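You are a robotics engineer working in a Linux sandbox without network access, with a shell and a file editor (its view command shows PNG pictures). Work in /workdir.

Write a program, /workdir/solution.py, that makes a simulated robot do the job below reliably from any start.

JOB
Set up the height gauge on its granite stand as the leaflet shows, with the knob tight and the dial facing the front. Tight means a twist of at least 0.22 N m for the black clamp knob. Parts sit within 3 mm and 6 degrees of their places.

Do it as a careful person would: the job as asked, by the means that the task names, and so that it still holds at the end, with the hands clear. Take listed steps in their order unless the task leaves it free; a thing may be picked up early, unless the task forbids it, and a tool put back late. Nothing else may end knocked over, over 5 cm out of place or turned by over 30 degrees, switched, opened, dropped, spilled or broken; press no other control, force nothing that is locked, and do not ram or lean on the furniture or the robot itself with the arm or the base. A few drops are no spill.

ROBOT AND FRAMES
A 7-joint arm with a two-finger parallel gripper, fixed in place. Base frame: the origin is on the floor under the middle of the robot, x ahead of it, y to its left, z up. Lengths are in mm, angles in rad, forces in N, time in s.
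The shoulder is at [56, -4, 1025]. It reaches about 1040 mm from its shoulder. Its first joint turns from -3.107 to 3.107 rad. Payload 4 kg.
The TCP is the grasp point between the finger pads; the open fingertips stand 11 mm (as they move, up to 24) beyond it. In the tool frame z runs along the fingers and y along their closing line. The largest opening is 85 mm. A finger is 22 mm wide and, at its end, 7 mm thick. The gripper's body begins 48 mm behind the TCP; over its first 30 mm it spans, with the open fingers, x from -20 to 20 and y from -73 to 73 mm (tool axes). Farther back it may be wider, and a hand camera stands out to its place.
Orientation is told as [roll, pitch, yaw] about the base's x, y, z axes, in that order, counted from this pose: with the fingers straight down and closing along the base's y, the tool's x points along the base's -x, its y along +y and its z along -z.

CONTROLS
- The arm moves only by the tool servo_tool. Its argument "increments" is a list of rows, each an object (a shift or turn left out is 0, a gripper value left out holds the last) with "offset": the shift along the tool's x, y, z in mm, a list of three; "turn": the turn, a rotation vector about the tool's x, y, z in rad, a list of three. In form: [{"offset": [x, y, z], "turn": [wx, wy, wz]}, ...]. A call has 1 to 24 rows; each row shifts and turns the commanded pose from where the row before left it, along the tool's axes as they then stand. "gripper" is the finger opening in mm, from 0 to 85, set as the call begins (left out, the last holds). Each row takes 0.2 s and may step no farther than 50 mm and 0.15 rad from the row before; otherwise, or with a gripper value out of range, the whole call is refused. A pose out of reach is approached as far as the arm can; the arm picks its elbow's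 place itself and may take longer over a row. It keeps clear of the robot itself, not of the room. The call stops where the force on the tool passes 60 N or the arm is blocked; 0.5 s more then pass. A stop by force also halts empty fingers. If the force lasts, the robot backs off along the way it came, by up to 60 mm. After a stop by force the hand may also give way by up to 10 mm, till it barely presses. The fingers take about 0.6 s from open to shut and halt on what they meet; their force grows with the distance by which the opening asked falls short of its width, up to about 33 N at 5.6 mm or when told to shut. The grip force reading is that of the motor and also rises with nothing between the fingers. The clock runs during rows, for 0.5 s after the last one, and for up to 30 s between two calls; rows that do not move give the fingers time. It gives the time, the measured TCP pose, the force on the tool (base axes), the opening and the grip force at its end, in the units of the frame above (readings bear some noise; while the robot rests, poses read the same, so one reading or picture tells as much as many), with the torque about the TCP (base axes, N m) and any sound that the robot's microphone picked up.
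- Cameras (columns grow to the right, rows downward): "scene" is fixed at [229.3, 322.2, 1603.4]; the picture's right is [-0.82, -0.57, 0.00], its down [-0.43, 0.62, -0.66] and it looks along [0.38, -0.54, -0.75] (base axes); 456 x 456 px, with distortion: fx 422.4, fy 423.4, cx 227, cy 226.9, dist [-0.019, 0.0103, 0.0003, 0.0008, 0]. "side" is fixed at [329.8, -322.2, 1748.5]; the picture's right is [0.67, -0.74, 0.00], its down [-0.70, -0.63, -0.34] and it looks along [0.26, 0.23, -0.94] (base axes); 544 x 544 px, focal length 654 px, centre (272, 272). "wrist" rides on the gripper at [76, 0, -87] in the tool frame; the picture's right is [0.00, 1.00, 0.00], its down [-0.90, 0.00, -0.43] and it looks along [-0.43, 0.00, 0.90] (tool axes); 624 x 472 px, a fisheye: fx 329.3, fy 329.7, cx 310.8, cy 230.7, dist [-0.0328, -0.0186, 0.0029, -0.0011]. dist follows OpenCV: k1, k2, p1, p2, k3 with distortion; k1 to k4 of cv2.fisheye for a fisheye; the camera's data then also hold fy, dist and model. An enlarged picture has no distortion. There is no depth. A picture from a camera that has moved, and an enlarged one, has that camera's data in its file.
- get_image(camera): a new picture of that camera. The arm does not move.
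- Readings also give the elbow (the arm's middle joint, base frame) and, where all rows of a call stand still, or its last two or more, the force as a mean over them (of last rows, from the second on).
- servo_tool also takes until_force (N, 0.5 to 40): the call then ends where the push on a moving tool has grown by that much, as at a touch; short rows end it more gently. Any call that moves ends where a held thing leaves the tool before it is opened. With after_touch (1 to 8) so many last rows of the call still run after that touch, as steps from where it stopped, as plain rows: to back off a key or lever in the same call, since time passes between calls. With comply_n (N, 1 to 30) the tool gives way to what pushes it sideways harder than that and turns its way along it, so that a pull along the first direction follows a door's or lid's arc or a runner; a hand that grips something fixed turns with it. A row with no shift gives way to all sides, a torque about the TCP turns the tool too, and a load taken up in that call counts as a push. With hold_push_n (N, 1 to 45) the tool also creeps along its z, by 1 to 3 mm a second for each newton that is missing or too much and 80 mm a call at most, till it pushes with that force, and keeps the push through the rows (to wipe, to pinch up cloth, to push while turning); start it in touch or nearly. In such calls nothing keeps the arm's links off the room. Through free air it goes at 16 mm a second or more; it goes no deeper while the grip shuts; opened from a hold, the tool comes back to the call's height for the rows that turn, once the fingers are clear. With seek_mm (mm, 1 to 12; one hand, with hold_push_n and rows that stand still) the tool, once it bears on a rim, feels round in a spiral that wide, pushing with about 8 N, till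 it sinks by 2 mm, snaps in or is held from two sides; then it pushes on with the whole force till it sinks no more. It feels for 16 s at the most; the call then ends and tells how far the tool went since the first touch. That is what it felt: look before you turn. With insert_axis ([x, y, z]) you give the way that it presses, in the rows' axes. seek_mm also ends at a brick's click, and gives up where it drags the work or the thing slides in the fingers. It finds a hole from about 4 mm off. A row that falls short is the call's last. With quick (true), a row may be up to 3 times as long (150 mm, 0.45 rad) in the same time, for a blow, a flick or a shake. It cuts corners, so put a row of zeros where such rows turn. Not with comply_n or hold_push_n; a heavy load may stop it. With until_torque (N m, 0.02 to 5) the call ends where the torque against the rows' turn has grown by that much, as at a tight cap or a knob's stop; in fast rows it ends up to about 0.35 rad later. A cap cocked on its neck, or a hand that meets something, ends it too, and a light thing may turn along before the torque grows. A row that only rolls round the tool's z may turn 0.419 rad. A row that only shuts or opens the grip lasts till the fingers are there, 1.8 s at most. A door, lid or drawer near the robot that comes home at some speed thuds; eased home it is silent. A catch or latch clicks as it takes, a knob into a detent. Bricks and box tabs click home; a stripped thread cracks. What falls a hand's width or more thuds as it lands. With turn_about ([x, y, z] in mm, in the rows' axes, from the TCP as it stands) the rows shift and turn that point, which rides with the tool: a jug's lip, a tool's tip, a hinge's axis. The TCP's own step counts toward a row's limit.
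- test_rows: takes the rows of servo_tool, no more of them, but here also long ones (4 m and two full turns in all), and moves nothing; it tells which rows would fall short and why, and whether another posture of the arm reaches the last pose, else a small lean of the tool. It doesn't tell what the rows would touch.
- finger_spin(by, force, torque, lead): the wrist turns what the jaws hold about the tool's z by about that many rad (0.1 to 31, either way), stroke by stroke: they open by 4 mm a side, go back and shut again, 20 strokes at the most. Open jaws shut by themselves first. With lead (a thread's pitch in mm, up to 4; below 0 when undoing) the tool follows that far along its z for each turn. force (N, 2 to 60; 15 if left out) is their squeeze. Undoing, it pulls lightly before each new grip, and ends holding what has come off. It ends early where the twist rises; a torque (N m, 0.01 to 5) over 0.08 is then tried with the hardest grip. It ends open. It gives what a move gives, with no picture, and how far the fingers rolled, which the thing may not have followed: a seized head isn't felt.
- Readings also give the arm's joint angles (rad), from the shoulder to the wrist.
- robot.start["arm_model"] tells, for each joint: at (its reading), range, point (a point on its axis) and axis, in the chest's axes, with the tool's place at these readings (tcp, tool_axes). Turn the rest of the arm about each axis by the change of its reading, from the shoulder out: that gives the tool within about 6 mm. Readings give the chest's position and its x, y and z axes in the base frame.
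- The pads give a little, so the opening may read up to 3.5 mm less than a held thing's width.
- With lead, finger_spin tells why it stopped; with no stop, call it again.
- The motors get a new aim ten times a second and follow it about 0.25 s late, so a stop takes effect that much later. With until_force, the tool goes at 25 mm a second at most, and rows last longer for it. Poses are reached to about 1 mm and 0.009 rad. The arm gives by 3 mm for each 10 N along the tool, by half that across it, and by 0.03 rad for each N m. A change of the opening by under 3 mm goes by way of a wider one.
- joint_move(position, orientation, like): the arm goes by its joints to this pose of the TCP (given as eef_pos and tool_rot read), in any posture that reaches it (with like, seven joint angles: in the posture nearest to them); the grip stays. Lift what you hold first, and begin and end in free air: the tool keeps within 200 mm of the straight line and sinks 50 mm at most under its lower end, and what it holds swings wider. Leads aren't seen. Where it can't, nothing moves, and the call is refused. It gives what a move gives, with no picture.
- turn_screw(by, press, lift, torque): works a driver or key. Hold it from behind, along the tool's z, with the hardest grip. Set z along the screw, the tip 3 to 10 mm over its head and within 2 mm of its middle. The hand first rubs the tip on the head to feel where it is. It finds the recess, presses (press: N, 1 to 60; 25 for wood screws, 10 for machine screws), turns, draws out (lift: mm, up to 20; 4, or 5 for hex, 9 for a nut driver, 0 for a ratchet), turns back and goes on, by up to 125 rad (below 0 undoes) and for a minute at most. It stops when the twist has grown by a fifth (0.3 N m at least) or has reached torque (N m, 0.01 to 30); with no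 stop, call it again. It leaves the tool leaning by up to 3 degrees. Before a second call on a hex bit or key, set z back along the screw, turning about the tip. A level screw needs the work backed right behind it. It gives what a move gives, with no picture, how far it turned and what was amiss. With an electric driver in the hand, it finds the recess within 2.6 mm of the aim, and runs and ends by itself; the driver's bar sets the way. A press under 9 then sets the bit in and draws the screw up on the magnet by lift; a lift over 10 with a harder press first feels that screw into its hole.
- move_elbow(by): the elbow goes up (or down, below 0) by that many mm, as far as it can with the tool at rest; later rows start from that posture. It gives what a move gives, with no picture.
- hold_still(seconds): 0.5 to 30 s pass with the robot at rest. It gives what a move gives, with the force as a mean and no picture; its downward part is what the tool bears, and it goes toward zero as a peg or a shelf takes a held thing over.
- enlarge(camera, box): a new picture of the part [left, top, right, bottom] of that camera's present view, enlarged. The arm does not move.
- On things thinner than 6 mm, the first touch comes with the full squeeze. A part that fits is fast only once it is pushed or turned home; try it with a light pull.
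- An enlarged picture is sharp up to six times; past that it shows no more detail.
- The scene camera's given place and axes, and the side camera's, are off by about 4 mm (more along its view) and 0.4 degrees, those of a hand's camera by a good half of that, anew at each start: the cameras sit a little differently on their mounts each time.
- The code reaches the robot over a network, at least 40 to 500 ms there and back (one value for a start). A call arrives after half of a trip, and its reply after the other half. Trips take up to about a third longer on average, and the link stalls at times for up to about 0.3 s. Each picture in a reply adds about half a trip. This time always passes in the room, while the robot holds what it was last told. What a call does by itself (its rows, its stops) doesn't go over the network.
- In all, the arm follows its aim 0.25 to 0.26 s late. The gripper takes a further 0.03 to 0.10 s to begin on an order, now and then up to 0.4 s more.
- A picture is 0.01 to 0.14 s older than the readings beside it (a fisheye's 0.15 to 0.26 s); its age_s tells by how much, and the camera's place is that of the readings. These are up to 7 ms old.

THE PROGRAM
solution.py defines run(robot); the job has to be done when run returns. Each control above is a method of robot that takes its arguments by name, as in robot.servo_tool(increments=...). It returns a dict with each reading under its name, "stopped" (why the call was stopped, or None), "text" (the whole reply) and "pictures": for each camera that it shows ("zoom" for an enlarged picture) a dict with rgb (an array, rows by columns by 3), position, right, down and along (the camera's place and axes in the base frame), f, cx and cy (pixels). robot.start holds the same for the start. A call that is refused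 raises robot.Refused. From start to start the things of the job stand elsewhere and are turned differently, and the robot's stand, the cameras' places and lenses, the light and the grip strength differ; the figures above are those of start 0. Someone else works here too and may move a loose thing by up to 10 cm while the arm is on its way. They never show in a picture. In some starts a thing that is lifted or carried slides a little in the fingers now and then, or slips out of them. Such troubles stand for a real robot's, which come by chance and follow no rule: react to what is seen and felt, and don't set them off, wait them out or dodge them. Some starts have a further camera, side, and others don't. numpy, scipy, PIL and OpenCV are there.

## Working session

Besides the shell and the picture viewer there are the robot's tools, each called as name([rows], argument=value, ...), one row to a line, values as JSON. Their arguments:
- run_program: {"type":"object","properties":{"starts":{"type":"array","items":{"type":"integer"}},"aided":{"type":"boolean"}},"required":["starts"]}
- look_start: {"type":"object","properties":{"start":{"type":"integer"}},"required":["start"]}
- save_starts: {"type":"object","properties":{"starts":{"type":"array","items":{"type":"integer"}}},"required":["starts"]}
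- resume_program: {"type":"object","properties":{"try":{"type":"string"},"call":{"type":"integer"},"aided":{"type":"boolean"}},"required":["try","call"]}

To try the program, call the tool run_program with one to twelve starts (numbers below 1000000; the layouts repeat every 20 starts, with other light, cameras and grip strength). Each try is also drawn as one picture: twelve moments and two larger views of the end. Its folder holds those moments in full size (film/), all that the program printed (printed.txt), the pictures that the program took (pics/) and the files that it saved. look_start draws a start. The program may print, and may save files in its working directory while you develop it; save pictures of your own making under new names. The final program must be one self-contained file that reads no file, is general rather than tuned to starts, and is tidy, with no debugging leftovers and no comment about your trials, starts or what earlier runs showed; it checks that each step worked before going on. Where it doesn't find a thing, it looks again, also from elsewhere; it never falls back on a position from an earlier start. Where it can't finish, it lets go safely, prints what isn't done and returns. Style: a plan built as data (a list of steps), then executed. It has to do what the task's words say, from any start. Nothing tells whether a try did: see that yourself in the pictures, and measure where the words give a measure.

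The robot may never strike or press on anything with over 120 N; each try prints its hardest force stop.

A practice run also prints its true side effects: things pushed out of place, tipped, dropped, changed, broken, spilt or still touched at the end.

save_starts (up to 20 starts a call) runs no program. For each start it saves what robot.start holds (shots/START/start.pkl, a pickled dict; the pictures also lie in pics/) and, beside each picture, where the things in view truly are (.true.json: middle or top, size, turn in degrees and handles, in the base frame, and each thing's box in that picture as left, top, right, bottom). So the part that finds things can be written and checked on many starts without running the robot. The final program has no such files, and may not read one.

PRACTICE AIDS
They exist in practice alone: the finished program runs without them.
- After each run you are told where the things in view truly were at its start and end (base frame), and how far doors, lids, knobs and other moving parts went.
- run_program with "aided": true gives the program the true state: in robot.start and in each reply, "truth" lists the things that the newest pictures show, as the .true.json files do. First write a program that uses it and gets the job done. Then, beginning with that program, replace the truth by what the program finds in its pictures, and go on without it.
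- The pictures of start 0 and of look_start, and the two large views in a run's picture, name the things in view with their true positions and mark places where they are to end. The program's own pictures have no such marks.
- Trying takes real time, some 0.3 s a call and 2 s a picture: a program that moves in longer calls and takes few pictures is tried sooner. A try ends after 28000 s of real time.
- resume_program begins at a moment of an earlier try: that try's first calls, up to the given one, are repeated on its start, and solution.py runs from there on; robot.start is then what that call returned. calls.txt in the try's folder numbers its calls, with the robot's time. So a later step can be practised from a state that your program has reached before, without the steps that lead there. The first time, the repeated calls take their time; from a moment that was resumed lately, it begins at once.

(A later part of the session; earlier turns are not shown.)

```bash
cd /workdir; cat src/c_vision.py
```

```text
# ---------------------------------------------------------------- seeing

class Lens:
    """What is learnt about the hand camera: its mounting error and how it shows the mat."""

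    def __init__(self):
        self.mount = HERE
        self.mat = None


class View:
    """One picture of the hand camera, with the solids of the hand that stand in it."""

    def __init__(self, picture, lens, hand):
        self.picture, self.lens, self.hand = picture, lens, hand
        self.rgb = np.asarray(picture["rgb"], np.float32)
        self.smooth = cv2.GaussianBlur(self.rgb, (0, 0), 1.0)
        u, _, vt = np.linalg.svd(np.c_[picture["right"], picture["down"], picture["along"]])
        self.given = frame(picture["position"], u @ vt)

    @property
    def pose(self):
        return self.given @ self.lens.mount

    @property
    def eye(self):
        return self.pose[:3, 3]

    def pixel_size(self, points):
        return np.linalg.norm(points - self.eye, axis=-1) / self.picture["f"]

    def project(self, points):
        return project(self.picture, place(inverse(self.pose), points))

    def sample(self, image, points):
        pixels = self.project(points).astype(np.float32)
        return cv2.remap(image, pixels[..., 0], pixels[..., 1], cv2.INTER_LINEAR,
                         borderMode=cv2.BORDER_REPLICATE)

    def shows(self, points, others=()):
        """Which points are inside the picture and hidden neither by the hand nor by others."""
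        pixels = self.project(points)
        inside = ((pixels > 3) & (pixels < np.array(self.rgb.shape[1::-1]) - 4)).all(1)
        return (inside & in_sight(points, self.eye, self.hand, 0)
                & in_sight(points, self.eye, others, 0.3))

    def edge_field(self):
        """The way the edges run at each pixel, as a vector of twice their angle."""
        gx, gy = (cv2.Sobel(self.smooth, -1, *order, scale=0.25) for order in ((1, 0), (0, 1)))
        xx, yy, xy = (gx * gx).sum(2), (gy * gy).sum(2), (gx * gy).sum(2)
        return np.dstack([yy - xx, -2 * xy]) / (xx + yy + 60)[..., None]

    def paints(self, grid, blur):
        """How well each point of a grid, seen with a blur in mm, fits each paint."""
        sigma = blur / self.pixel_size(grid.mean((0, 1)))
        colours = np.log(self.sample(cv2.GaussianBlur(self.rgb, (0, 0), sigma), grid) + 6)
        shown = self.shows(grid.reshape(-1, 3)).reshape(grid.shape[:2])
        return paints_of(colours - self.lens.mat, shown), shown


def project(camera, points):
    """The pixels of points that are given in the camera's own frame."""
    flat = points[..., :2] / np.maximum(points[..., 2:], 1e-3)
    if camera.get("model") == "fisheye":
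        off = np.linalg.norm(points[..., :2], axis=-1, keepdims=True)
        angle = np.arctan2(off, points[..., 2:])
        bent = angle * np.polyval([*camera["dist"][::-1], 1], np.minimum(angle, 1.2) ** 2)
        flat = points[..., :2] * bent / np.maximum(off, 1e-9)
    return flat * [camera["f"], camera.get("fy", camera["f"])] + [camera["cx"], camera["cy"]]


def paints_of(colours, shown):
    """Sorts log colours, taken relative to the green mat, into the paints of the things."""
    red, blue = colours[..., 0] - colours[..., 1], colours[..., 2] - colours[..., 1]
    mat = ramp(np.hypot(red, blue), 0.12, 0.07)
    on_mat = shown & (mat > 0.5)
    light = colours[..., 1] - (np.median(colours[..., 1][on_mat]) if on_mat.sum() > 200 else 0)
    warm = ramp(red, 0.0, 0.07) * ramp(blue, -0.1, -0.18)
    woody = ramp(red + 0.5 * blue, 0.11, 0.2)
    azure = ramp(blue - red, 0.3, 0.5) * ramp(blue, 0.2, 0.35)
    grey = ramp(np.hypot(red - 0.13, blue - 0.095), 0.13, 0.08)
    grey = np.maximum(grey, ramp(np.abs(light), 0.55, 0.8) * (1 - warm) * (1 - azure) * np.maximum(light > 0, 1 - mat))
    found = {"mat": mat, "blue": azure, "brass": warm * (1 - woody), "wood": warm * woody,
             "shiny": grey, "dark": grey * ramp(light, -0.1, -0.35), "steel": grey * ramp(light, -0.25, 0.05),
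             "stone": grey * ramp(light, 0.4, 0.2), "paper": grey * ramp(light, 0.2, 0.35),
             "hole": ramp(light, -0.4, -0.8)}
    return {name: value.astype(np.float32) for name, value in found.items()}


def plane_grid(centre, u, v, reach, pitch):
    ticks = np.arange(-int(reach / pitch), int(reach / pitch) + 1) * pitch
    return centre + ticks[None, :, None] * u + ticks[:, None, None] * v


def stencils(thing, pose, eye, grid, rim):
    """Masks of where each paint of the thing would show on a grid, and of a rim around it."""
    rays = unit(grid.reshape(-1, 3) - eye)
    solids = thing.solids + thing.marks
    depths = np.array([solid.moved(pose).depth(eye, rays) for solid in solids])
    front = np.where(np.isfinite(depths.min(0)), depths.argmin(0), -1).reshape(grid.shape[:2])
    masks = {paint: np.isin(front, [i for i, s in enumerate(solids) if s.paint == paint])
             for paint in {solid.paint for solid in solids} - {None}}
    gap = cv2.distanceTransform((front < 0).astype(np.uint8), cv2.DIST_L2, 3)
    masks["rim"] = (gap > 1) & (gap < 1 + rim)
    return {paint: mask for paint, mask in masks.items() if mask.sum() > 3}


def match_colours(thing, view, spot, floor, coarse=1):
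    """Poses of the thing, resting at the floor's height near a spot, ranked by their colours."""
    eye, pitch = view.eye, max(1.0, thing.radius / 32) * coarse
    along = unit(spot - eye)
    u = unit(np.cross(view.pose[:3, 1], along))
    v = np.cross(along, u)
    size = 1.2 * thing.radius + 6
    wide, grid = (plane_grid(spot, u, v, size + extra, pitch) for extra in (20 + thing.radius / 4, 0))
    paints, shown = view.paints(wide, pitch / 2)
    paints["rim"] = np.max([paints["mat"], paints["wood"], 0.6 - 0.6 * paints[thing.paint]], 0)
    paints = {name: np.where(shown, value, np.float32(0.45)) for name, value in paints.items()}

    def on_ray(pose, point):
        centre = thing.centre(pose)
        return frame(eye + (point - eye) * (centre[2] - eye[2]) / (point[2] - eye[2]) - centre) @ pose

    ranked = []
    for kind, (rest, headings) in enumerate(thing.rests):
        for heading in np.arange(0, headings, coarse) * 2 * PI / headings:
            pose = on_ray(shift(z=floor) @ turn(UP * heading) @ rest, spot)
            masks = stencils(thing, pose, eye, grid, 1 + 3 / coarse)
            weights = {paint: mask.sum() ** 0.35 for paint, mask in masks.items()}
            score = sum(weights[paint] * cv2.matchTemplate(paints[paint], np.float32(mask / mask.sum()), cv2.TM_CCORR)
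                        for paint, mask in masks.items()) / sum(weights.values())
            _, best, _, (column, row) = cv2.minMaxLoc(score)
            ranked.append((best, on_ray(pose, wide[row + len(grid) // 2, column + len(grid) // 2]), kind))
    return sorted(ranked, key=lambda entry: -entry[0])


def edge_gaps(view, thing, pose, window, others):
    """For the thing's edge points in sight: their normals, how far off the picture has
    an edge along these, and whether it has one within the window."""
    points, tangents, bright = thing.edges(pose, view.eye)
    normals = np.cross(tangents, unit(points - view.eye))
    keep = view.shows(points, others) & (np.linalg.norm(normals, axis=1) > 0.2)
    points, normals, bright = points[keep], unit(normals[keep]), bright[keep]
    if not len(points):
        return points, normals, np.zeros(0), np.zeros(0, bool)
    step = np.maximum(view.pixel_size(points) * 0.7, window / 15)
    offsets = np.arange(-18, 19) * step[:, None]
    profile = view.sample(view.smooth, points[:, None] + normals[:, None] * offsets[..., None])
    change = profile[:, 2:] - profile[:, :-2]
    slope = np.linalg.norm(change, axis=2) * (change.sum(2) * bright[:, None] >= 0)
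    before, here, after = slope[:, :-2], slope[:, 1:-1], slope[:, 2:]
    offsets = offsets[:, 2:-2]
    is_peak = (here >= before) & (here > after) & (np.abs(offsets) < window + step[:, None])
    peaks = np.sqrt(here) * is_peak * np.exp(-(offsets / window) ** 2)
    pick = np.arange(len(points)), peaks.argmax(1)
    a, b, c = before[pick], here[pick], after[pick]
    gaps = offsets[pick] + step * np.clip(0.5 * (a - c) / np.minimum(a - 2 * b + c, -1e-6), -0.5, 0.5)
    return points, normals, gaps, (peaks[pick] > 0) & (b > 4)


def edge_quality(views, thing, pose, others=()):
    """The share and the number of the edge points in sight that lie on an edge of the pictures."""
    found = [edge_gaps(view, thing, pose, 1.2, others)[2:] for view in views]
    hits = np.concatenate([seen & (np.abs(gaps) < 0.45) for gaps, seen in found])
    return hits.sum() / max(len(hits), 30 * len(views)), hits.sum()


def leverage(points, normals, axes):
    """How far points move along their normals with shifts and turns about some axes."""
    return np.c_[normals @ axes[:3, :3], np.cross(points - axes[:3, 3], normals) @ axes[:3, :3]]


def fit_edges(views, thing, pose, axes, play, others=(), windows=(3, 2, 1.5, 1, 0.7, 0.6), mount_play=None):
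    """Moves the pose till the thing's edges lie on those of the pictures.

    play tells how freely it shifts along and turns about the given axes.  With
    mount_play the camera's mounting is corrected too.
    """
    lens = views[0].lens
    play = np.r_[play, mount_play] if mount_play else np.array(play)
    gone = np.zeros(len(play))
    for window in windows:
        rows, gaps = [], []
        for view in views:
            points, normals, gap, seen = edge_gaps(view, thing, pose, window, others)
            both = np.c_[leverage(points, normals, axes), -leverage(points, normals, view.pose)]
            rows.append(both[seen, :len(play)])
            gaps.append(gap[seen])
        rows, gaps = np.vstack(rows), np.concatenate(gaps)
        step = np.zeros(len(play))
        for scale in (0.6, 0.4, 0.3, 0.25, 0.25):
            weighted = rows.T * 6 / (1 + ((gaps - rows @ step) / (scale * window)) ** 2) ** 2
            step = np.linalg.solve(weighted @ rows + np.diag(play ** -2.0), weighted @ gaps - gone / play ** 2)
        gone += step
        pose = axes @ twist(step[:6]) @ inverse(axes) @ pose
        if mount_play:
            lens.mount = lens.mount @ twist(step[6:])
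    return pose


SCATTER = np.r_[np.zeros((1, 6)), np.random.default_rng(0).uniform(-1, 1, (2500, 6))]
ON_FLOOR = (20, 20, 0.3, 0.002, 0.002, 0.5)
LOOSE = (20, 20, 2, 0.1, 0.1, 0.5)
IN_HAND = (5, 0.2, 5, 0.002, 0.1, 0.002)
FREE = (20, 20, 20, 0.5, 0.5, 0.5)

Fit = namedtuple("Fit", "merit share pose")
NO_FIT = Fit(0, 0, None)


def best_of(fits):
    return max(fits, key=lambda fit: fit.merit, default=NO_FIT)


def explore(views, thing, pose, axes, reach, blur, others=(), count=2):
    """Shifts and turns a pose within a reach; gives those whose edges run best along the pictures'."""
    twists = SCATTER * reach
    turns = Rotation.from_rotvec(twists[:, 3:]).as_matrix().transpose(0, 2, 1) @ axes[:3, :3].T
    origins, scores = place(axes, twists[:, None, :3]), np.zeros(len(twists))
    for view in views:
        points, tangents, _ = thing.edges(pose, view.eye)
        keep = np.flatnonzero(view.shows(points, others))
        if len(keep) >= 10:
            keep = keep[::len(keep) // 100 + 1]
            field = cv2.GaussianBlur(view.edge_field, (0, 0), blur / view.pixel_size(points.mean(0)))
            moved = place(inverse(axes), points[keep]) @ turns + origins
            run = unit(view.project(moved + tangents[keep] @ axes[:3, :3] @ turns * 0.1) - view.project(moved))
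            cosine, sine = np.moveaxis(view.sample(field, moved), -1, 0)
            scores += (cosine * (run[..., 0] ** 2 - run[..., 1] ** 2) + sine * 2 * run.prod(-1)).mean(1)
    poses, size = [], np.r_[[1] * 3, [thing.radius / 2] * 3]
    for _ in range(count):
        best = twists[scores.argmax()]
        poses.append(axes @ twist(best) @ inverse(axes) @ pose)
        scores[np.linalg.norm((twists - best) * size, axis=1) < 3 * blur] = -np.inf
    return poses


def polish(views, thing, pose, axes, play, others=()):
    """Fits a pose that is nearly right, and rates it."""
    pose = fit_edges(views, thing, pose, axes, play, others, (2, 2, 1.5, 1.5, 1, 1, 0.7))
    share, hits = edge_quality(views, thing, pose, others)
    return Fit(share * hits ** 0.3, share, pose)


def refit(views, thing, pose, others, play=LOOSE, leeway=6):
    """Finds a resting thing close to a known pose."""
    axes = frame(thing.centre(pose))
    poses = explore(views, thing, pose, axes, (leeway, leeway, 0, 0, 0, 0.13), 0.7, others)
    return best_of(polish(views, thing, pose, axes, play, others) for pose in poses)


def refit_freely(views, thing, pose, others):
    """Finds a thing that looks as at the pose in the first view, but may be nearer, farther or aslant."""
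    along = unit(thing.centre(pose) - views[0].eye)
    axes = frame(thing.centre(pose)) @ turn(swing(-UP, along))
    fits = []
    for rough in explore(views, thing, pose, axes, (4, 4, 35, 0.6, 0.6, 0.15), 2, others, 3):
        axes = frame(thing.centre(rough))
        near, = explore(views, thing, rough, axes, (3, 3, 5, 0.15, 0.15, 0.1), 1, others, 1)
        fits.append(polish(views, thing, near, axes, FREE, others))
    return best_of(fits)


def likely_poses(view, thing, spot, floor):
    """The resting poses whose colours fit best, a few for each way to rest."""
    ranked, kept = match_colours(thing, view, spot, floor), []
    for colour_fit, pose, kind in ranked:
        alike = [other for _, other, other_kind in kept if other_kind == kind]
        if (colour_fit > max(0.5, ranked[0][0] - 0.2) and len(alike) < 3
                and all(apart(pose, other)[1] > 0.3 for other in alike)):
            kept.append((colour_fit, pose, kind))
    return kept


def recognise(views, thing, spot, floors, others):
    """The best fit of the thing near a spot, resting on one of some floors or, given two views, anyhow."""
    def rated(fit, colour_fit):
        return fit._replace(merit=fit.merit * colour_fit * (1 + 0.05 * fit.pose[2, 2]))

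    guesses = [guess for floor in floors for guess in likely_poses(views[0], thing, spot, floor)]
    best = best_of(rated(refit(views, thing, pose, others, leeway=4), colour_fit) for colour_fit, pose, _ in guesses)
    if len(views) > 1 and best.share < 0.75:
        guesses = sorted(guesses, key=lambda guess: -guess[0])[:8]
        best = best_of([best] + [rated(refit_freely(views, thing, pose, others), fit) for fit, pose, _ in guesses])
    return best


class Overview:
    """A whole picture, laid flat on the bench."""

    PITCH = 3.0

    def __init__(self, view, bench):
        self.view = view
        self.grid = plane_grid(np.array([600.0, 0, bench]), X, Y, 660, self.PITCH)[:, 90:-90]
        if view.lens.mat is None:
            view.lens.mat = self.mat_colour()
        self.paints, self.shown = view.paints(self.grid, 1.0)
        self.boards = self.find_boards()
        self.mat = self.shown & (self.paints["mat"] > 0.5)

    def mat_colour(self):
        middle = self.grid[120:-120, 70:-90]
        shown = self.view.shows(middle.reshape(-1, 3))
        return np.median(np.log(self.view.sample(self.view.smooth, middle).reshape(-1, 3)[shown] + 6), 0)

    def find_boards(self):
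        """The lower edges of the leaflets that stand at the back, each as its two ends."""
        paper = cv2.morphologyEx(np.uint8(self.paints["paper"] > 0.5), cv2.MORPH_CLOSE, np.ones((3, 3)))
        count, labels, stats, _ = cv2.connectedComponentsWithStats(paper)
        boards = []
        for label in range(1, count):
            rows = np.flatnonzero((labels == label).any(1))
            foot = self.grid[rows, (labels == label)[rows].argmax(1)]
            if len(rows) * self.PITCH < 150 or np.median(foot[:, 0]) < 550:
                continue
            ends = foot[np.array(list(itertools.combinations(range(0, len(foot), 6), 2)))]
            normals = np.cross(unit(ends[:, 1] - ends[:, 0]), UP)
            on_line = np.abs(((foot - ends[:, :1]) * normals[:, None]).sum(2)) < self.PITCH
            edge = foot[on_line[(on_line.sum(1) * (normals[:, 0] > 0.8)).argmax()]]
            if len(edge) * self.PITCH > 120:
                slope = np.polyfit(edge[:, 1], edge[:, 0], 1)
                boards.append(np.array([[np.polyval(slope, y), y, edge[0, 2]] for y in edge[[0, -1], 1]]))
        return boards

    def spots(self, thing, known, count=5):
        """Places on the bench, off the known solids, where a patch of the thing's paint and size stands out."""
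        size = min(np.ptp(thing.skin, axis=0)[:2].mean(), 100) / self.PITCH
        free = in_sight(self.grid.reshape(-1, 3), self.view.eye, known, -4).reshape(self.shown.shape)
        paint = self.paints[thing.paint] * self.shown * free
        score = cv2.GaussianBlur(paint, (0, 0), size / 4) - 0.7 * cv2.GaussianBlur(paint, (0, 0), size / 1.5)
        score *= cv2.GaussianBlur(self.paints["mat"] * self.shown, (0, 0), size / 2 + 6) > 0.2
        score *= unit(self.view.eye - self.grid)[..., 2] > 0.75
        for a, b in self.boards:
            along, behind = (self.grid - a) @ unit(b - a), (self.grid - a) @ np.cross(unit(b - a), UP)
            score[(behind > 25) & (along > -30) & (along < np.linalg.norm(b - a) + 30)] = 0
        spots = []
        while len(spots) < count and score.max() > 0.08:
            spots.append(self.grid[np.unravel_index(score.argmax(), score.shape)])
            score[np.linalg.norm(self.grid - spots[-1], axis=2) < max(35, thing.radius * 0.7)] = 0
        return spots
```

```bash
cd /workdir; cat src/d_motion.py src/e_grips.py
```

```text
# ---------------------------------------------------------------- moving

FINGERS_DOWN = frame(axes=np.diag([-1.0, 1, -1]))

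Hold = namedtuple("Hold", "cost width pose")  # pose: the hand in the frame of the part


class Trouble(Exception):
    """Something did not go as planned."""


def hand_pose(coordinates):
    """The pose of the tool from its place (3 numbers), its lean (2) and its yaw."""
    return frame(coordinates[:3]) @ turn(np.r_[coordinates[3:5], 0]) @ turn(UP * coordinates[5]) @ FINGERS_DOWN


@functools.cache
def hand_skin(opening):
    """Points on the hand, in the tool's frame."""
    return np.vstack([solid.skin(6) for solid in finger_solids(opening)] + [s.skin(14) for s in WRIST_SOLIDS])


class Reach:
    """How the arm stands, elbow up, at a pose of the tool."""

    def __init__(self, start):
        points = np.array(start["arm_model"]["point"] + [start["arm_model"]["tcp"]])
        self.shoulder = np.r_[points[0, :2], points[1, 2]] + start["chest position"]
        self.upper, self.fore, self.wrist = np.linalg.norm(np.diff(points[1::2], axis=0), axis=1)
        self.longest = self.upper + self.fore

    def to_wrist(self, pose):
        return pose[:3, 3] - self.wrist * pose[:3, 2] - self.shoulder

    def azimuth(self, point):
        return np.arctan2(*(point - self.shoulder)[1::-1])

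    def posture(self, pose):
        """The stretch from shoulder to wrist, and the three angles of the wrist."""
        out = self.to_wrist(pose)
        stretch, side = np.linalg.norm(out), unit(np.cross(UP, out))
        cosine = np.clip((self.fore ** 2 + stretch ** 2 - self.upper ** 2) / (2 * self.fore * stretch), -1, 1)
        forearm = (cosine * out + np.sqrt(1 - cosine ** 2) * np.cross(side, out)) / stretch
        hinge = unit(np.cross(forearm, pose[:3, 2]))
        swivel, bend = np.arccos(np.clip([hinge @ side, forearm @ pose[:3, 2]], -1, 1))
        return stretch, swivel, bend, np.arctan2(hinge @ pose[:3, 0], -hinge @ pose[:3, 1])

    def strain(self, pose):
        """A cost: small where the arm is at ease, infinite where it can't go."""
        stretch, swivel, bend, roll = self.posture(pose)
        spare = self.longest - stretch
        if spare < 3 or stretch < 265 or swivel > 1.7 or not 0.12 < bend < 1.99 or abs(roll) > 2.85:
            return np.inf
        return (6 * ramp(spare, 25, 3) + 3 * ramp(bend, 0.3, 0.12) + 2 * ramp(swivel, 0.7, 1.7)
                + 0.15 * abs(roll) + 3 * ramp(abs(roll), 2.3, 2.85))

    def coordinates(self, pose):
        """The numbers for hand_pose, with the yaw counted so that the wrist never winds past its stop."""
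        lean = swing(-UP, pose[:3, 2])
        level = turn(-lean) @ pose @ FINGERS_DOWN
        rough = self.azimuth(self.shoulder + self.to_wrist(pose)) + PI + self.posture(pose)[3]
        return np.r_[pose[:3, 3], lean[:2], rough + wrap(np.arctan2(level[1, 0], level[0, 0]) - rough)]

    def within(self, pose, spare):
        """The pose, drawn level toward the shoulder or pushed off it as far as the arm needs."""
        out = self.to_wrist(pose)
        level = np.hypot(*out[:2])
        least, most = np.sqrt(np.maximum(np.array([270, self.longest - spare]) ** 2 - out[2] ** 2, 1))
        return frame(out * [1, 1, 0] * (np.clip(level, least, most) / level - 1)) @ pose


class Bench:
    """What is known of the bench: its height, the things on it and the leaflets behind them."""

    def __init__(self, height):
        self.height, self.poses, self.last_seen, self.boards = height, {}, {}, []
        self.grid, self.mat = None, False

    def lose(self, thing):
        self.last_seen[thing] = thing.centre(self.poses.pop(thing))

    def add_mat(self, overview):
        self.grid, self.mat = overview.grid, self.mat | overview.mat

    def add_board(self, a, b):
        """A leaflet rises from its lower edge a to b, leaning away from the robot."""
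        axes = np.c_[np.cross(unit(b - a), UP), unit(b - a), UP]
        sheet = box((0, 60), (-15, np.linalg.norm(b - a) + 15), (0, 305))
        self.boards.append(sheet.moved(frame(a, axes) @ turn(Y * 0.42)))

    def solids(self, *but):
        return [solid for thing, pose in self.poses.items() if thing not in but for solid in thing.at(pose)]

    def room(self, points, *but):
        """The least distance, up to 40 mm, from some points to the bench and all that is on it."""
        return min(points[:, 2].min() - self.height, self.gap(points, *but))

    def gap(self, points, *but):
        """The least distance, up to 40 mm, from some points to what is on the bench."""
        least, middle = 40, (points.min(0) + points.max(0))[None] / 2
        radius = np.linalg.norm(np.ptp(points, axis=0)) / 2
        for solid in self.solids(*but) + self.boards:
            if solid.distance(middle)[0] < radius + least:
                near = points[((points - solid.pose[:3, 3]) ** 2).sum(1) < (np.linalg.norm(solid.half) + 40) ** 2]
                least = min(least, solid.distance(near).min(initial=40))
        return least

    def floors(self, eye, point, *but):
        """The heights of the bench and of the tops that a line of sight passes closely."""
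        tops = [self.height]
        for solid in self.solids(*but):
            top = solid.pose[2, 3] + solid.half[2]
            crossing = eye + (point - eye) * (top + 10 - eye[2]) / (point[2] - eye[2])
            if solid.pose[2, 2] > 0.98 and solid.half[0] > 9 and solid.distance(crossing[None])[0] < 25:
                tops += [top] if min(abs(top - other) for other in tops) > 16 else []
        return tops

    def free_spots(self, reach, count, *but):
        """Places on bare mat, with room around them and within easy reach."""
        mat = cv2.morphologyEx(np.uint8(self.mat), cv2.MORPH_CLOSE, np.ones((2, 2)))
        bare = cv2.distanceTransform(mat, cv2.DIST_L2, 5)[::4, ::4].ravel() * Overview.PITCH
        points = self.grid[::4, ::4].reshape(-1, 3) * [1, 1, 0] + UP * self.height
        room = np.min([solid.distance(points) for solid in self.solids(*but) + self.boards], 0)
        middle = np.mean([pose[:3, 3] for pose in self.poses.values()], 0)
        score = (np.minimum(room, 130) + 3 * np.minimum(np.minimum(bare, room), 60)
                 - 0.5 * np.abs(np.linalg.norm((points - reach.shoulder)[:, :2], axis=1) - 510)
                 - 0.4 * np.linalg.norm((points - middle)[:, :2], axis=1))
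        spots = []
        for _ in range(count):
            spots.append(points[score.argmax()])
            score[np.linalg.norm(points - spots[-1], axis=1) < 110] = -np.inf
        return spots

    def way_out(self, thing, pose):
        """How far a thing has to rise from a pose to be clear of everything."""
        lift = 8
        while lift < 170 and self.room(place(raised(pose, lift), thing.skin), thing) < 6:
            lift += 2
        return lift


class Hand:
    """The arm and its gripper.  aim is the pose that the motors are told, pose the one measured."""

    def __init__(self, robot, bench):
        self.robot, self.bench, self.reach = robot, bench, Reach(robot.start)
        self.load, self.load_pose, self.load_width = None, None, 0
        self.note(robot.start)
        self.aim = self.pose

    def note(self, reply):
        axes = Rotation.from_euler("xyz", reply["tool_rot"]).as_matrix()
        self.pose = frame(reply["eef_pos"], axes) @ FINGERS_DOWN
        self.opening, self.force = reply["gripper_width"], np.array(reply["contact_force"])
        self.reply, self.at_rest = reply, False
        if self.load and self.opening < 4:
            lost, self.load, self.aim = self.load, None, self.pose
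            self.bench.last_seen[lost] = lost.centre(self.pose @ self.load_pose)
            raise Trouble(f"the {lost.name} slipped out of the fingers")

    def take(self, part, hold):
        self.load, self.load_pose, self.load_width = part, inverse(hold.pose), hold.width

    def hold(self):
        return Hold(0, self.load_width, inverse(self.load_pose))

    def rest(self):
        if not self.at_rest:
            self.note(self.robot.hold_still(seconds=0.5))
            self.at_rest = True

    def step_through(self, poses, **options):
        """One call that leads through some poses; tells whether it ran to its end."""
        steps = [inverse(a) @ b for a, b in zip([self.aim] + poses, poses)]
        rows = [{"offset": step[:3, 3].tolist(), "turn": rotation_vector(step).tolist()} for step in steps]
        self.note(self.robot.servo_tool(increments=rows, **options))
        self.aim = self.pose if self.reply["stopped"] else poses[-1]
        return not self.reply["stopped"]

    def insist(self, poses):
        if not self.step_through(poses):
            raise Trouble(f"a move was stopped: {self.reply['stopped']}")

    def set_opening(self, opening):
        self.step_through([self.aim] * 3, gripper=float(min(opening, 85)))

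    def line_to(self, start, goal, spare=3):
        """Poses at small steps from start to goal."""
        a, b = self.reach.coordinates(start), self.reach.coordinates(goal)
        count = int(max(np.linalg.norm((b - a)[:3]) / 16, np.linalg.norm((b - a)[3:]) / 0.06)) + 1
        return [self.reach.within(hand_pose(a + (b - a) * t), spare) for t in np.linspace(0, 1, count + 1)[1:]]

    def follow(self, path):
        """Goes along a line of poses, easing in and out."""
        pace = 1.2 if self.load else 0.7  # rows for each step
        for piece in np.array_split(np.arange(len(path)), int(pace * len(path) / 22) + 1):
            known = np.array([self.reach.coordinates(pose) for pose in [self.aim] + [path[i] for i in piece]])
            known[:, 5] = np.unwrap(known[:, 5])
            times = np.linspace(0, 1, min(int(pace * len(piece)) + 4, 25))[1:]
            marks = (3 - 2 * times) * times ** 2 * len(piece)
            eased = np.array([np.interp(marks, np.arange(len(known)), column) for column in known.T]).T
            self.insist([hand_pose(row) for row in eased])

    def room(self, pose, *but):
        """How far the hand and its load would be from everything else."""
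        points = hand_skin(round(self.opening))
        if self.load:
            points = np.vstack([points, place(self.load_pose, self.load.skin)])
        return self.bench.room(place(pose, points), *but)

    def route(self, goal):
        """Lines of poses that lead to the goal: straight, or up, across and down."""
        ends = self.aim, goal
        lowest = min(end[2, 3] for end in ends)
        tight = min(min(self.room(end) for end in ends) - 1.5, 8)
        spare = min(12, *(self.reach.longest - self.reach.posture(end)[0] for end in ends))
        best = np.inf, None, -np.inf
        heights = np.arange(lowest, max(lowest + 100, self.bench.height + 400), 35)
        for height, rise in itertools.product(heights, (raised, backed)):
            tops = [self.reach.within(rise(end, height - end[2, 3]), spare) if height > end[2, 3] + 5 else end
                    for end in ends]
            if rise is backed and max(end[2, 2] for end in ends) < -0.97:
                continue
            corners = [ends[0], *tops, goal]
            legs = [self.line_to(a, b, spare) for a, b in zip(corners, corners[1:]) if a is not b]
            rooms = np.array([self.room(pose) for leg in legs for pose in leg])
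            crowding = (ramp(rooms, 30, 0) ** 3).sum()
            cost = crowding + 0.015 * len(rooms) + 100 * max(0, tight - rooms.min())
            if cost < best[0]:
                best = cost, legs, rooms.min()
            if cost > best[0] + 0.3 and best[2] > tight or crowding == 0:
                break
        if best[2] < min(tight, 1):
            raise Trouble("there is no free way")
        return best[1]

    def travel(self, goal):
        self.aim = self.pose
        for leg in self.route(goal):
            self.follow(leg)
        if apart(self.pose, goal)[0] > 12:
            raise Trouble("the arm fell short")

    def settle(self, goal, point=UP * 0, tolerance=0.6):
        """Corrects the aim till a point that rides with the tool is where the goal has it."""
        for _ in range(6):
            error = place(goal, point) - place(self.pose, point)
            angle = rotation_vector(goal @ inverse(self.pose))
            askew = np.linalg.norm(angle) > 0.011
            if np.linalg.norm(error * [1, 1, 0.5]) < tolerance and not askew:
                return
            if np.linalg.norm(error) > 15 or np.linalg.norm(angle) > 0.14:
                raise Trouble("the hand is far off its aim")
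            gain = 1 - 0.7 / max(np.linalg.norm(error), 1.4)
            self.insist([frame(error * gain) @ turn(angle * 0.7 * askew, place(self.aim, point)) @ self.aim])

    def slide(self, vector, force, step=4):
        """Shifts the hand in short steps; tells whether it got there before meeting the force."""
        count = int(np.clip(np.ceil(np.linalg.norm(vector) / step), 1, 24))
        aim, start, way = self.aim, self.pose[:3, 3], unit(vector)
        if self.step_through([frame(vector * (i + 1) / count) @ aim for i in range(count)], until_force=force):
            return True
        self.aim = frame(way * (way @ (self.pose[:3, 3] - start))) @ aim
        return False

    def feel(self, width, push):
        """Presses down and feels round for a hole."""
        down = -UP @ self.pose[:3, :3]
        self.step_through([self.aim] * 2, hold_push_n=push, seek_mm=width, insert_axis=down.tolist())
        self.aim = self.pose

    def spin(self, angle, torque, lead):
        """Turns what is between the fingers, stroke by stroke, and lets go; tells why it stopped early."""
        self.load = None
        self.note(self.robot.finger_spin(by=angle, force=25, torque=torque, lead=lead))
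        self.aim = self.pose
        return self.reply["stopped"]

    def rise(self, height):
        if self.pose[2, 3] < height:
            self.travel(self.reach.within(raised(self.pose, height - self.pose[2, 3]), 20))

    def is_twisted(self):
        """Whether the arm has left the posture that Reach describes."""
        joints = self.reply["joint angles"]
        return joints[5] < 0 or abs(joints[4]) > 2 or abs(joints[6]) > 2.95 or abs(joints[2]) > 1.2

    def straighten(self, goal):
        """Rises clear and takes the posture with the elbow up at the goal."""
        self.rise(goal[2, 3])
        angles = Rotation.from_matrix((goal @ FINGERS_DOWN)[:3, :3]).as_euler("xyz")
        self.note(self.robot.joint_move(position=goal[:3, 3].tolist(), orientation=angles.tolist(),
                                        like=[0, 0.2, 0, 1.4, 0, 1.5, 0]))
        self.aim = self.pose


class Camera:
    """Takes the pictures of the hand camera."""

    def __init__(self, robot, hand):
        self.robot, self.hand, self.lens = robot, hand, Lens()
        self.sample = robot.start["pictures"]["wrist"]
        self.seat = inverse(hand.pose) @ View(self.sample, self.lens, []).given

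    def view(self, picture, past_load=True):
        hand = self.hand
        solids = finger_solids(hand.opening) + (hand.load.at(hand.load_pose) if hand.load and past_load else [])
        return View(picture, self.lens, [solid.moved(hand.pose) for solid in solids])

    def hand_at(self, view):
        """The hand's pose as the picture tells it, which is finer than its reading."""
        return view.given @ inverse(self.seat)

    def whole(self):
        self.hand.rest()
        return self.view(self.robot.get_image(camera="wrist")["pictures"]["wrist"])

    def close_up(self, points, margin, past_load=True):
        """An enlarged picture of those of some points that are ahead, and a margin in mm around them."""
        self.hand.rest()
        points = place(inverse(self.hand.pose @ self.seat), points)
        ahead = unit(points)[:, 2]
        points = points[ahead > min(0.82, ahead.max() - 0.2)]
        size = np.array(self.sample["rgb"].shape[1::-1])
        pixels = np.clip(project(self.sample, points), 0, size)
        border = margin * self.sample["f"] / np.linalg.norm(points.mean(0))
        side = int(np.clip(np.ptp(pixels, axis=0).max() + 2 * border, 100, 400))
        corner = np.clip((pixels.min(0) + pixels.max(0) - side) / 2, 0, size - side).astype(int)
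        reply = self.robot.enlarge(camera="wrist", box=[*corner.tolist(), *(corner + side).tolist()])
        return self.view(reply["pictures"]["zoom"], past_load)

    def lookout(self, point, height):
        """A pose of the hand at a height, with the camera looking down on the bench around a point."""
        reach = self.hand.reach
        azimuth = reach.azimuth(point)
        side = np.array([np.sin(azimuth), -np.cos(azimuth)])
        pose = hand_pose(np.r_[point[:2], height, side * 0.44, azimuth + PI])
        return reach.within(frame((pose - pose @ self.seat)[:3, 3] * [1, 1, 0]) @ pose, 30)

    def viewpoint(self, thing, pose, distance, roll=0.0, lean=0.2, unlike=()):
        """A pose of the hand that shows the thing well, near to a wished roll and outward lean,
        and from another side than the views given as unlike."""
        reach, centre = self.hand.reach, thing.centre(pose)
        azimuth = reach.azimuth(centre)
        side = np.array([np.sin(azimuth), -np.cos(azimuth)])
        target = place(self.seat, np.array([0, -0.1, 1]) * distance)
        points, others = place(pose, thing.skin[::7]), self.hand.bench.solids(thing)
        options = []
        for yaw, tip, extra in itertools.product(np.linspace(-2, 2, 11), np.linspace(-0.15, 0.6, 6), (1, 1.3)):
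            option = hand_pose(np.r_[centre, side * tip, azimuth + PI + yaw]) @ frame(-target * extra)
            eye = (option @ self.seat)[:3, 3]
            cost = reach.strain(option) + abs(yaw - roll) + 3 * abs(tip - lean) + 3 * extra
            for view in unlike:
                cost += 15 * ramp(np.linalg.norm(unit(eye - centre) - unit(view.eye - centre)), 0.6, 0.1)
            options.append((cost + 10 * (1 - in_sight(points, eye, others).mean()), option))
        for cost, option in sorted(options, key=lambda entry: entry[0]):
            if cost < np.inf and self.hand.room(option) > 25:
                return option
        raise Trouble(f"the {thing.name} can't be looked at")


# ---------------------------------------------------------------- choosing grips

FINGER_ROOM, APPROACH = 18, 55
ANYHOW, ASLANT, ON_AXIS = (1.25, 0.35, 60), (1.25, 0.85, 60), (0.06, 0.06, 2)  # limits of a Station

Move = namedtuple("Move", "cost hold start end")
NO_MOVE = Move(np.inf, None, None, None)


@functools.cache
def holds_of(part):
    """All the ways to have the part between the fingers."""
    holds = []
    for rank, (grip, width, bites) in enumerate(part.grips):
        palm = hand_skin(min(width + FINGER_ROOM, 85))
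        palm = palm[palm[:, 2] < -44]
        for lean, (depth, aside) in itertools.product(np.arange(48) * PI / 24, bites):
            pose = grip @ turn(Y * lean) @ FINGERS_DOWN @ shift(aside, 0, depth - fingertip(width))
            if min(solid.distance(place(pose, palm)).min() for solid in part.solids) > 3:
                holds.append(Hold(0.4 * rank + 0.25 * (bites[0][0] - depth + abs(aside)), width, pose))
    return holds


class Station:
    """A pose at which a part may be taken or left, and what each hold costs there.

    limits bound the tilt of the fingers, the tilt of their closing line, and how
    far the pads are beside the part's middle.  A station in the part's seat has a
    heading, counted from the right one.  afterwards is where the part ends if left here.
    """

    def __init__(self, hand, part, pose, limits=ANYHOW, heading=None):
        self.hand, self.part, self.pose, self.limits, self.heading = hand, part, pose, limits, heading
        self.lift, self.efforts, self.afterwards = hand.bench.way_out(part, pose), {}, self
        count = 1 if not part.is_round else 24 if abs(pose[2, 2]) > 0.97 else 2
        self.spun = np.array([pose @ turn(UP * 2 * PI * k / count) for k in range(count)])
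        self.least = np.array([self.grips(hold)[0].min(initial=np.inf) for hold in holds_of(part)])

    def grips(self, hold):
        """The poses of the hand that a hold allows here, each with a cost that leaves out reach and room."""
        grips = self.spun @ hold.pose
        leans, slants = np.arccos(np.clip(-grips[:, 2, 2], -1, 1)), np.abs(grips[:, 2, 1])
        pads = grips[:, :3, 3] + grips[:, :3, 2] * (fingertip(hold.width) - 8)
        levers = np.linalg.norm((pads - self.part.centre(self.pose))[:, :2], axis=1)
        allowed = (np.c_[leans, slants, levers] < self.limits).all(1)
        return (hold.cost / 2 + 2 * leans + 5 * leans ** 3 + 10 * slants + levers / 15)[allowed], grips[allowed]

    def rate(self, hold):
        """The whole cost of a hold here, and the hand in the part's frame."""
        reach, best = self.hand.reach, (np.inf, None)
        options = [(cost + max(reach.strain(grip), reach.strain(raised(grip, self.lift))), grip)
                   for cost, grip in zip(*self.grips(hold))]
        for cost, grip in sorted(options, key=lambda option: option[0]):
            if cost < best[0] and (total := cost + self.crowding(grip, hold.width)) < best[0]:
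                best = total, inverse(self.pose) @ grip
        return best

    def effort(self, index):
        if index not in self.efforts:
            self.efforts[index] = self.rate(holds_of(self.part)[index])
        return self.efforts[index]

    def crowding(self, grip, width):
        """A cost for the hand's nearness to other things as it comes, grips and lifts; infinite if it touches."""
        bench, away = self.hand.bench, self.hand.reach.within(backed(grip, APPROACH), 3)
        points = np.vstack([hand_skin(min(width + FINGER_ROOM, 85)), hand_skin(width)])
        tips, gap = points[:, 2] > -12, 40
        if place(grip, points)[:, 2].min() < bench.height + 1.2:
            return np.inf
        for pose in (grip, backed(grip, APPROACH / 2), away, raised(grip, self.lift)):
            gap = min(gap, bench.gap(place(pose, points[~tips]), self.part))
            if min(gap - 1, bench.gap(place(pose, points[tips]), self.part)) < 1.2:
                return np.inf
        return 4 * ramp(gap, 20, 2)


def link(start, end):
    """The easiest move of a part from one station to another in one grip."""
    best, bounds = NO_MOVE, start.least + end.least
    for index in np.argsort(bounds):
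        if bounds[index] >= best.cost:
            break
        pick_cost, pick = start.effort(index)
        if pick_cost + end.least[index] < best.cost and (cost := pick_cost + end.effort(index)[0]) < best.cost:
            best = Move(cost, holds_of(start.part)[index]._replace(pose=pick), start, end)
    return best


def first_move(starts, goal, make_stations):
    """The first move on the shortest way from one of the starts to the goal, by way of other stations if need be."""
    def onward(origins):
        moves = [(link(origin, station), cost) for origin in origins for cost, station in reached]
        return min((move._replace(cost=move.cost + cost) for move, cost in moves), key=lambda move: move.cost)

    reached, others = [(0, goal)], None
    while reached:
        move = onward(starts)
        if move.hold:
            return move
        others = make_stations() if others is None else others
        costs = [(onward([station.afterwards]).cost, station) for station in others]
        reached = [(cost, station) for cost, station in costs if cost < np.inf]
        others = [station for cost, station in costs if cost == np.inf]
    raise Trouble(f"no grip brings the {goal.part.name} to its place")
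```

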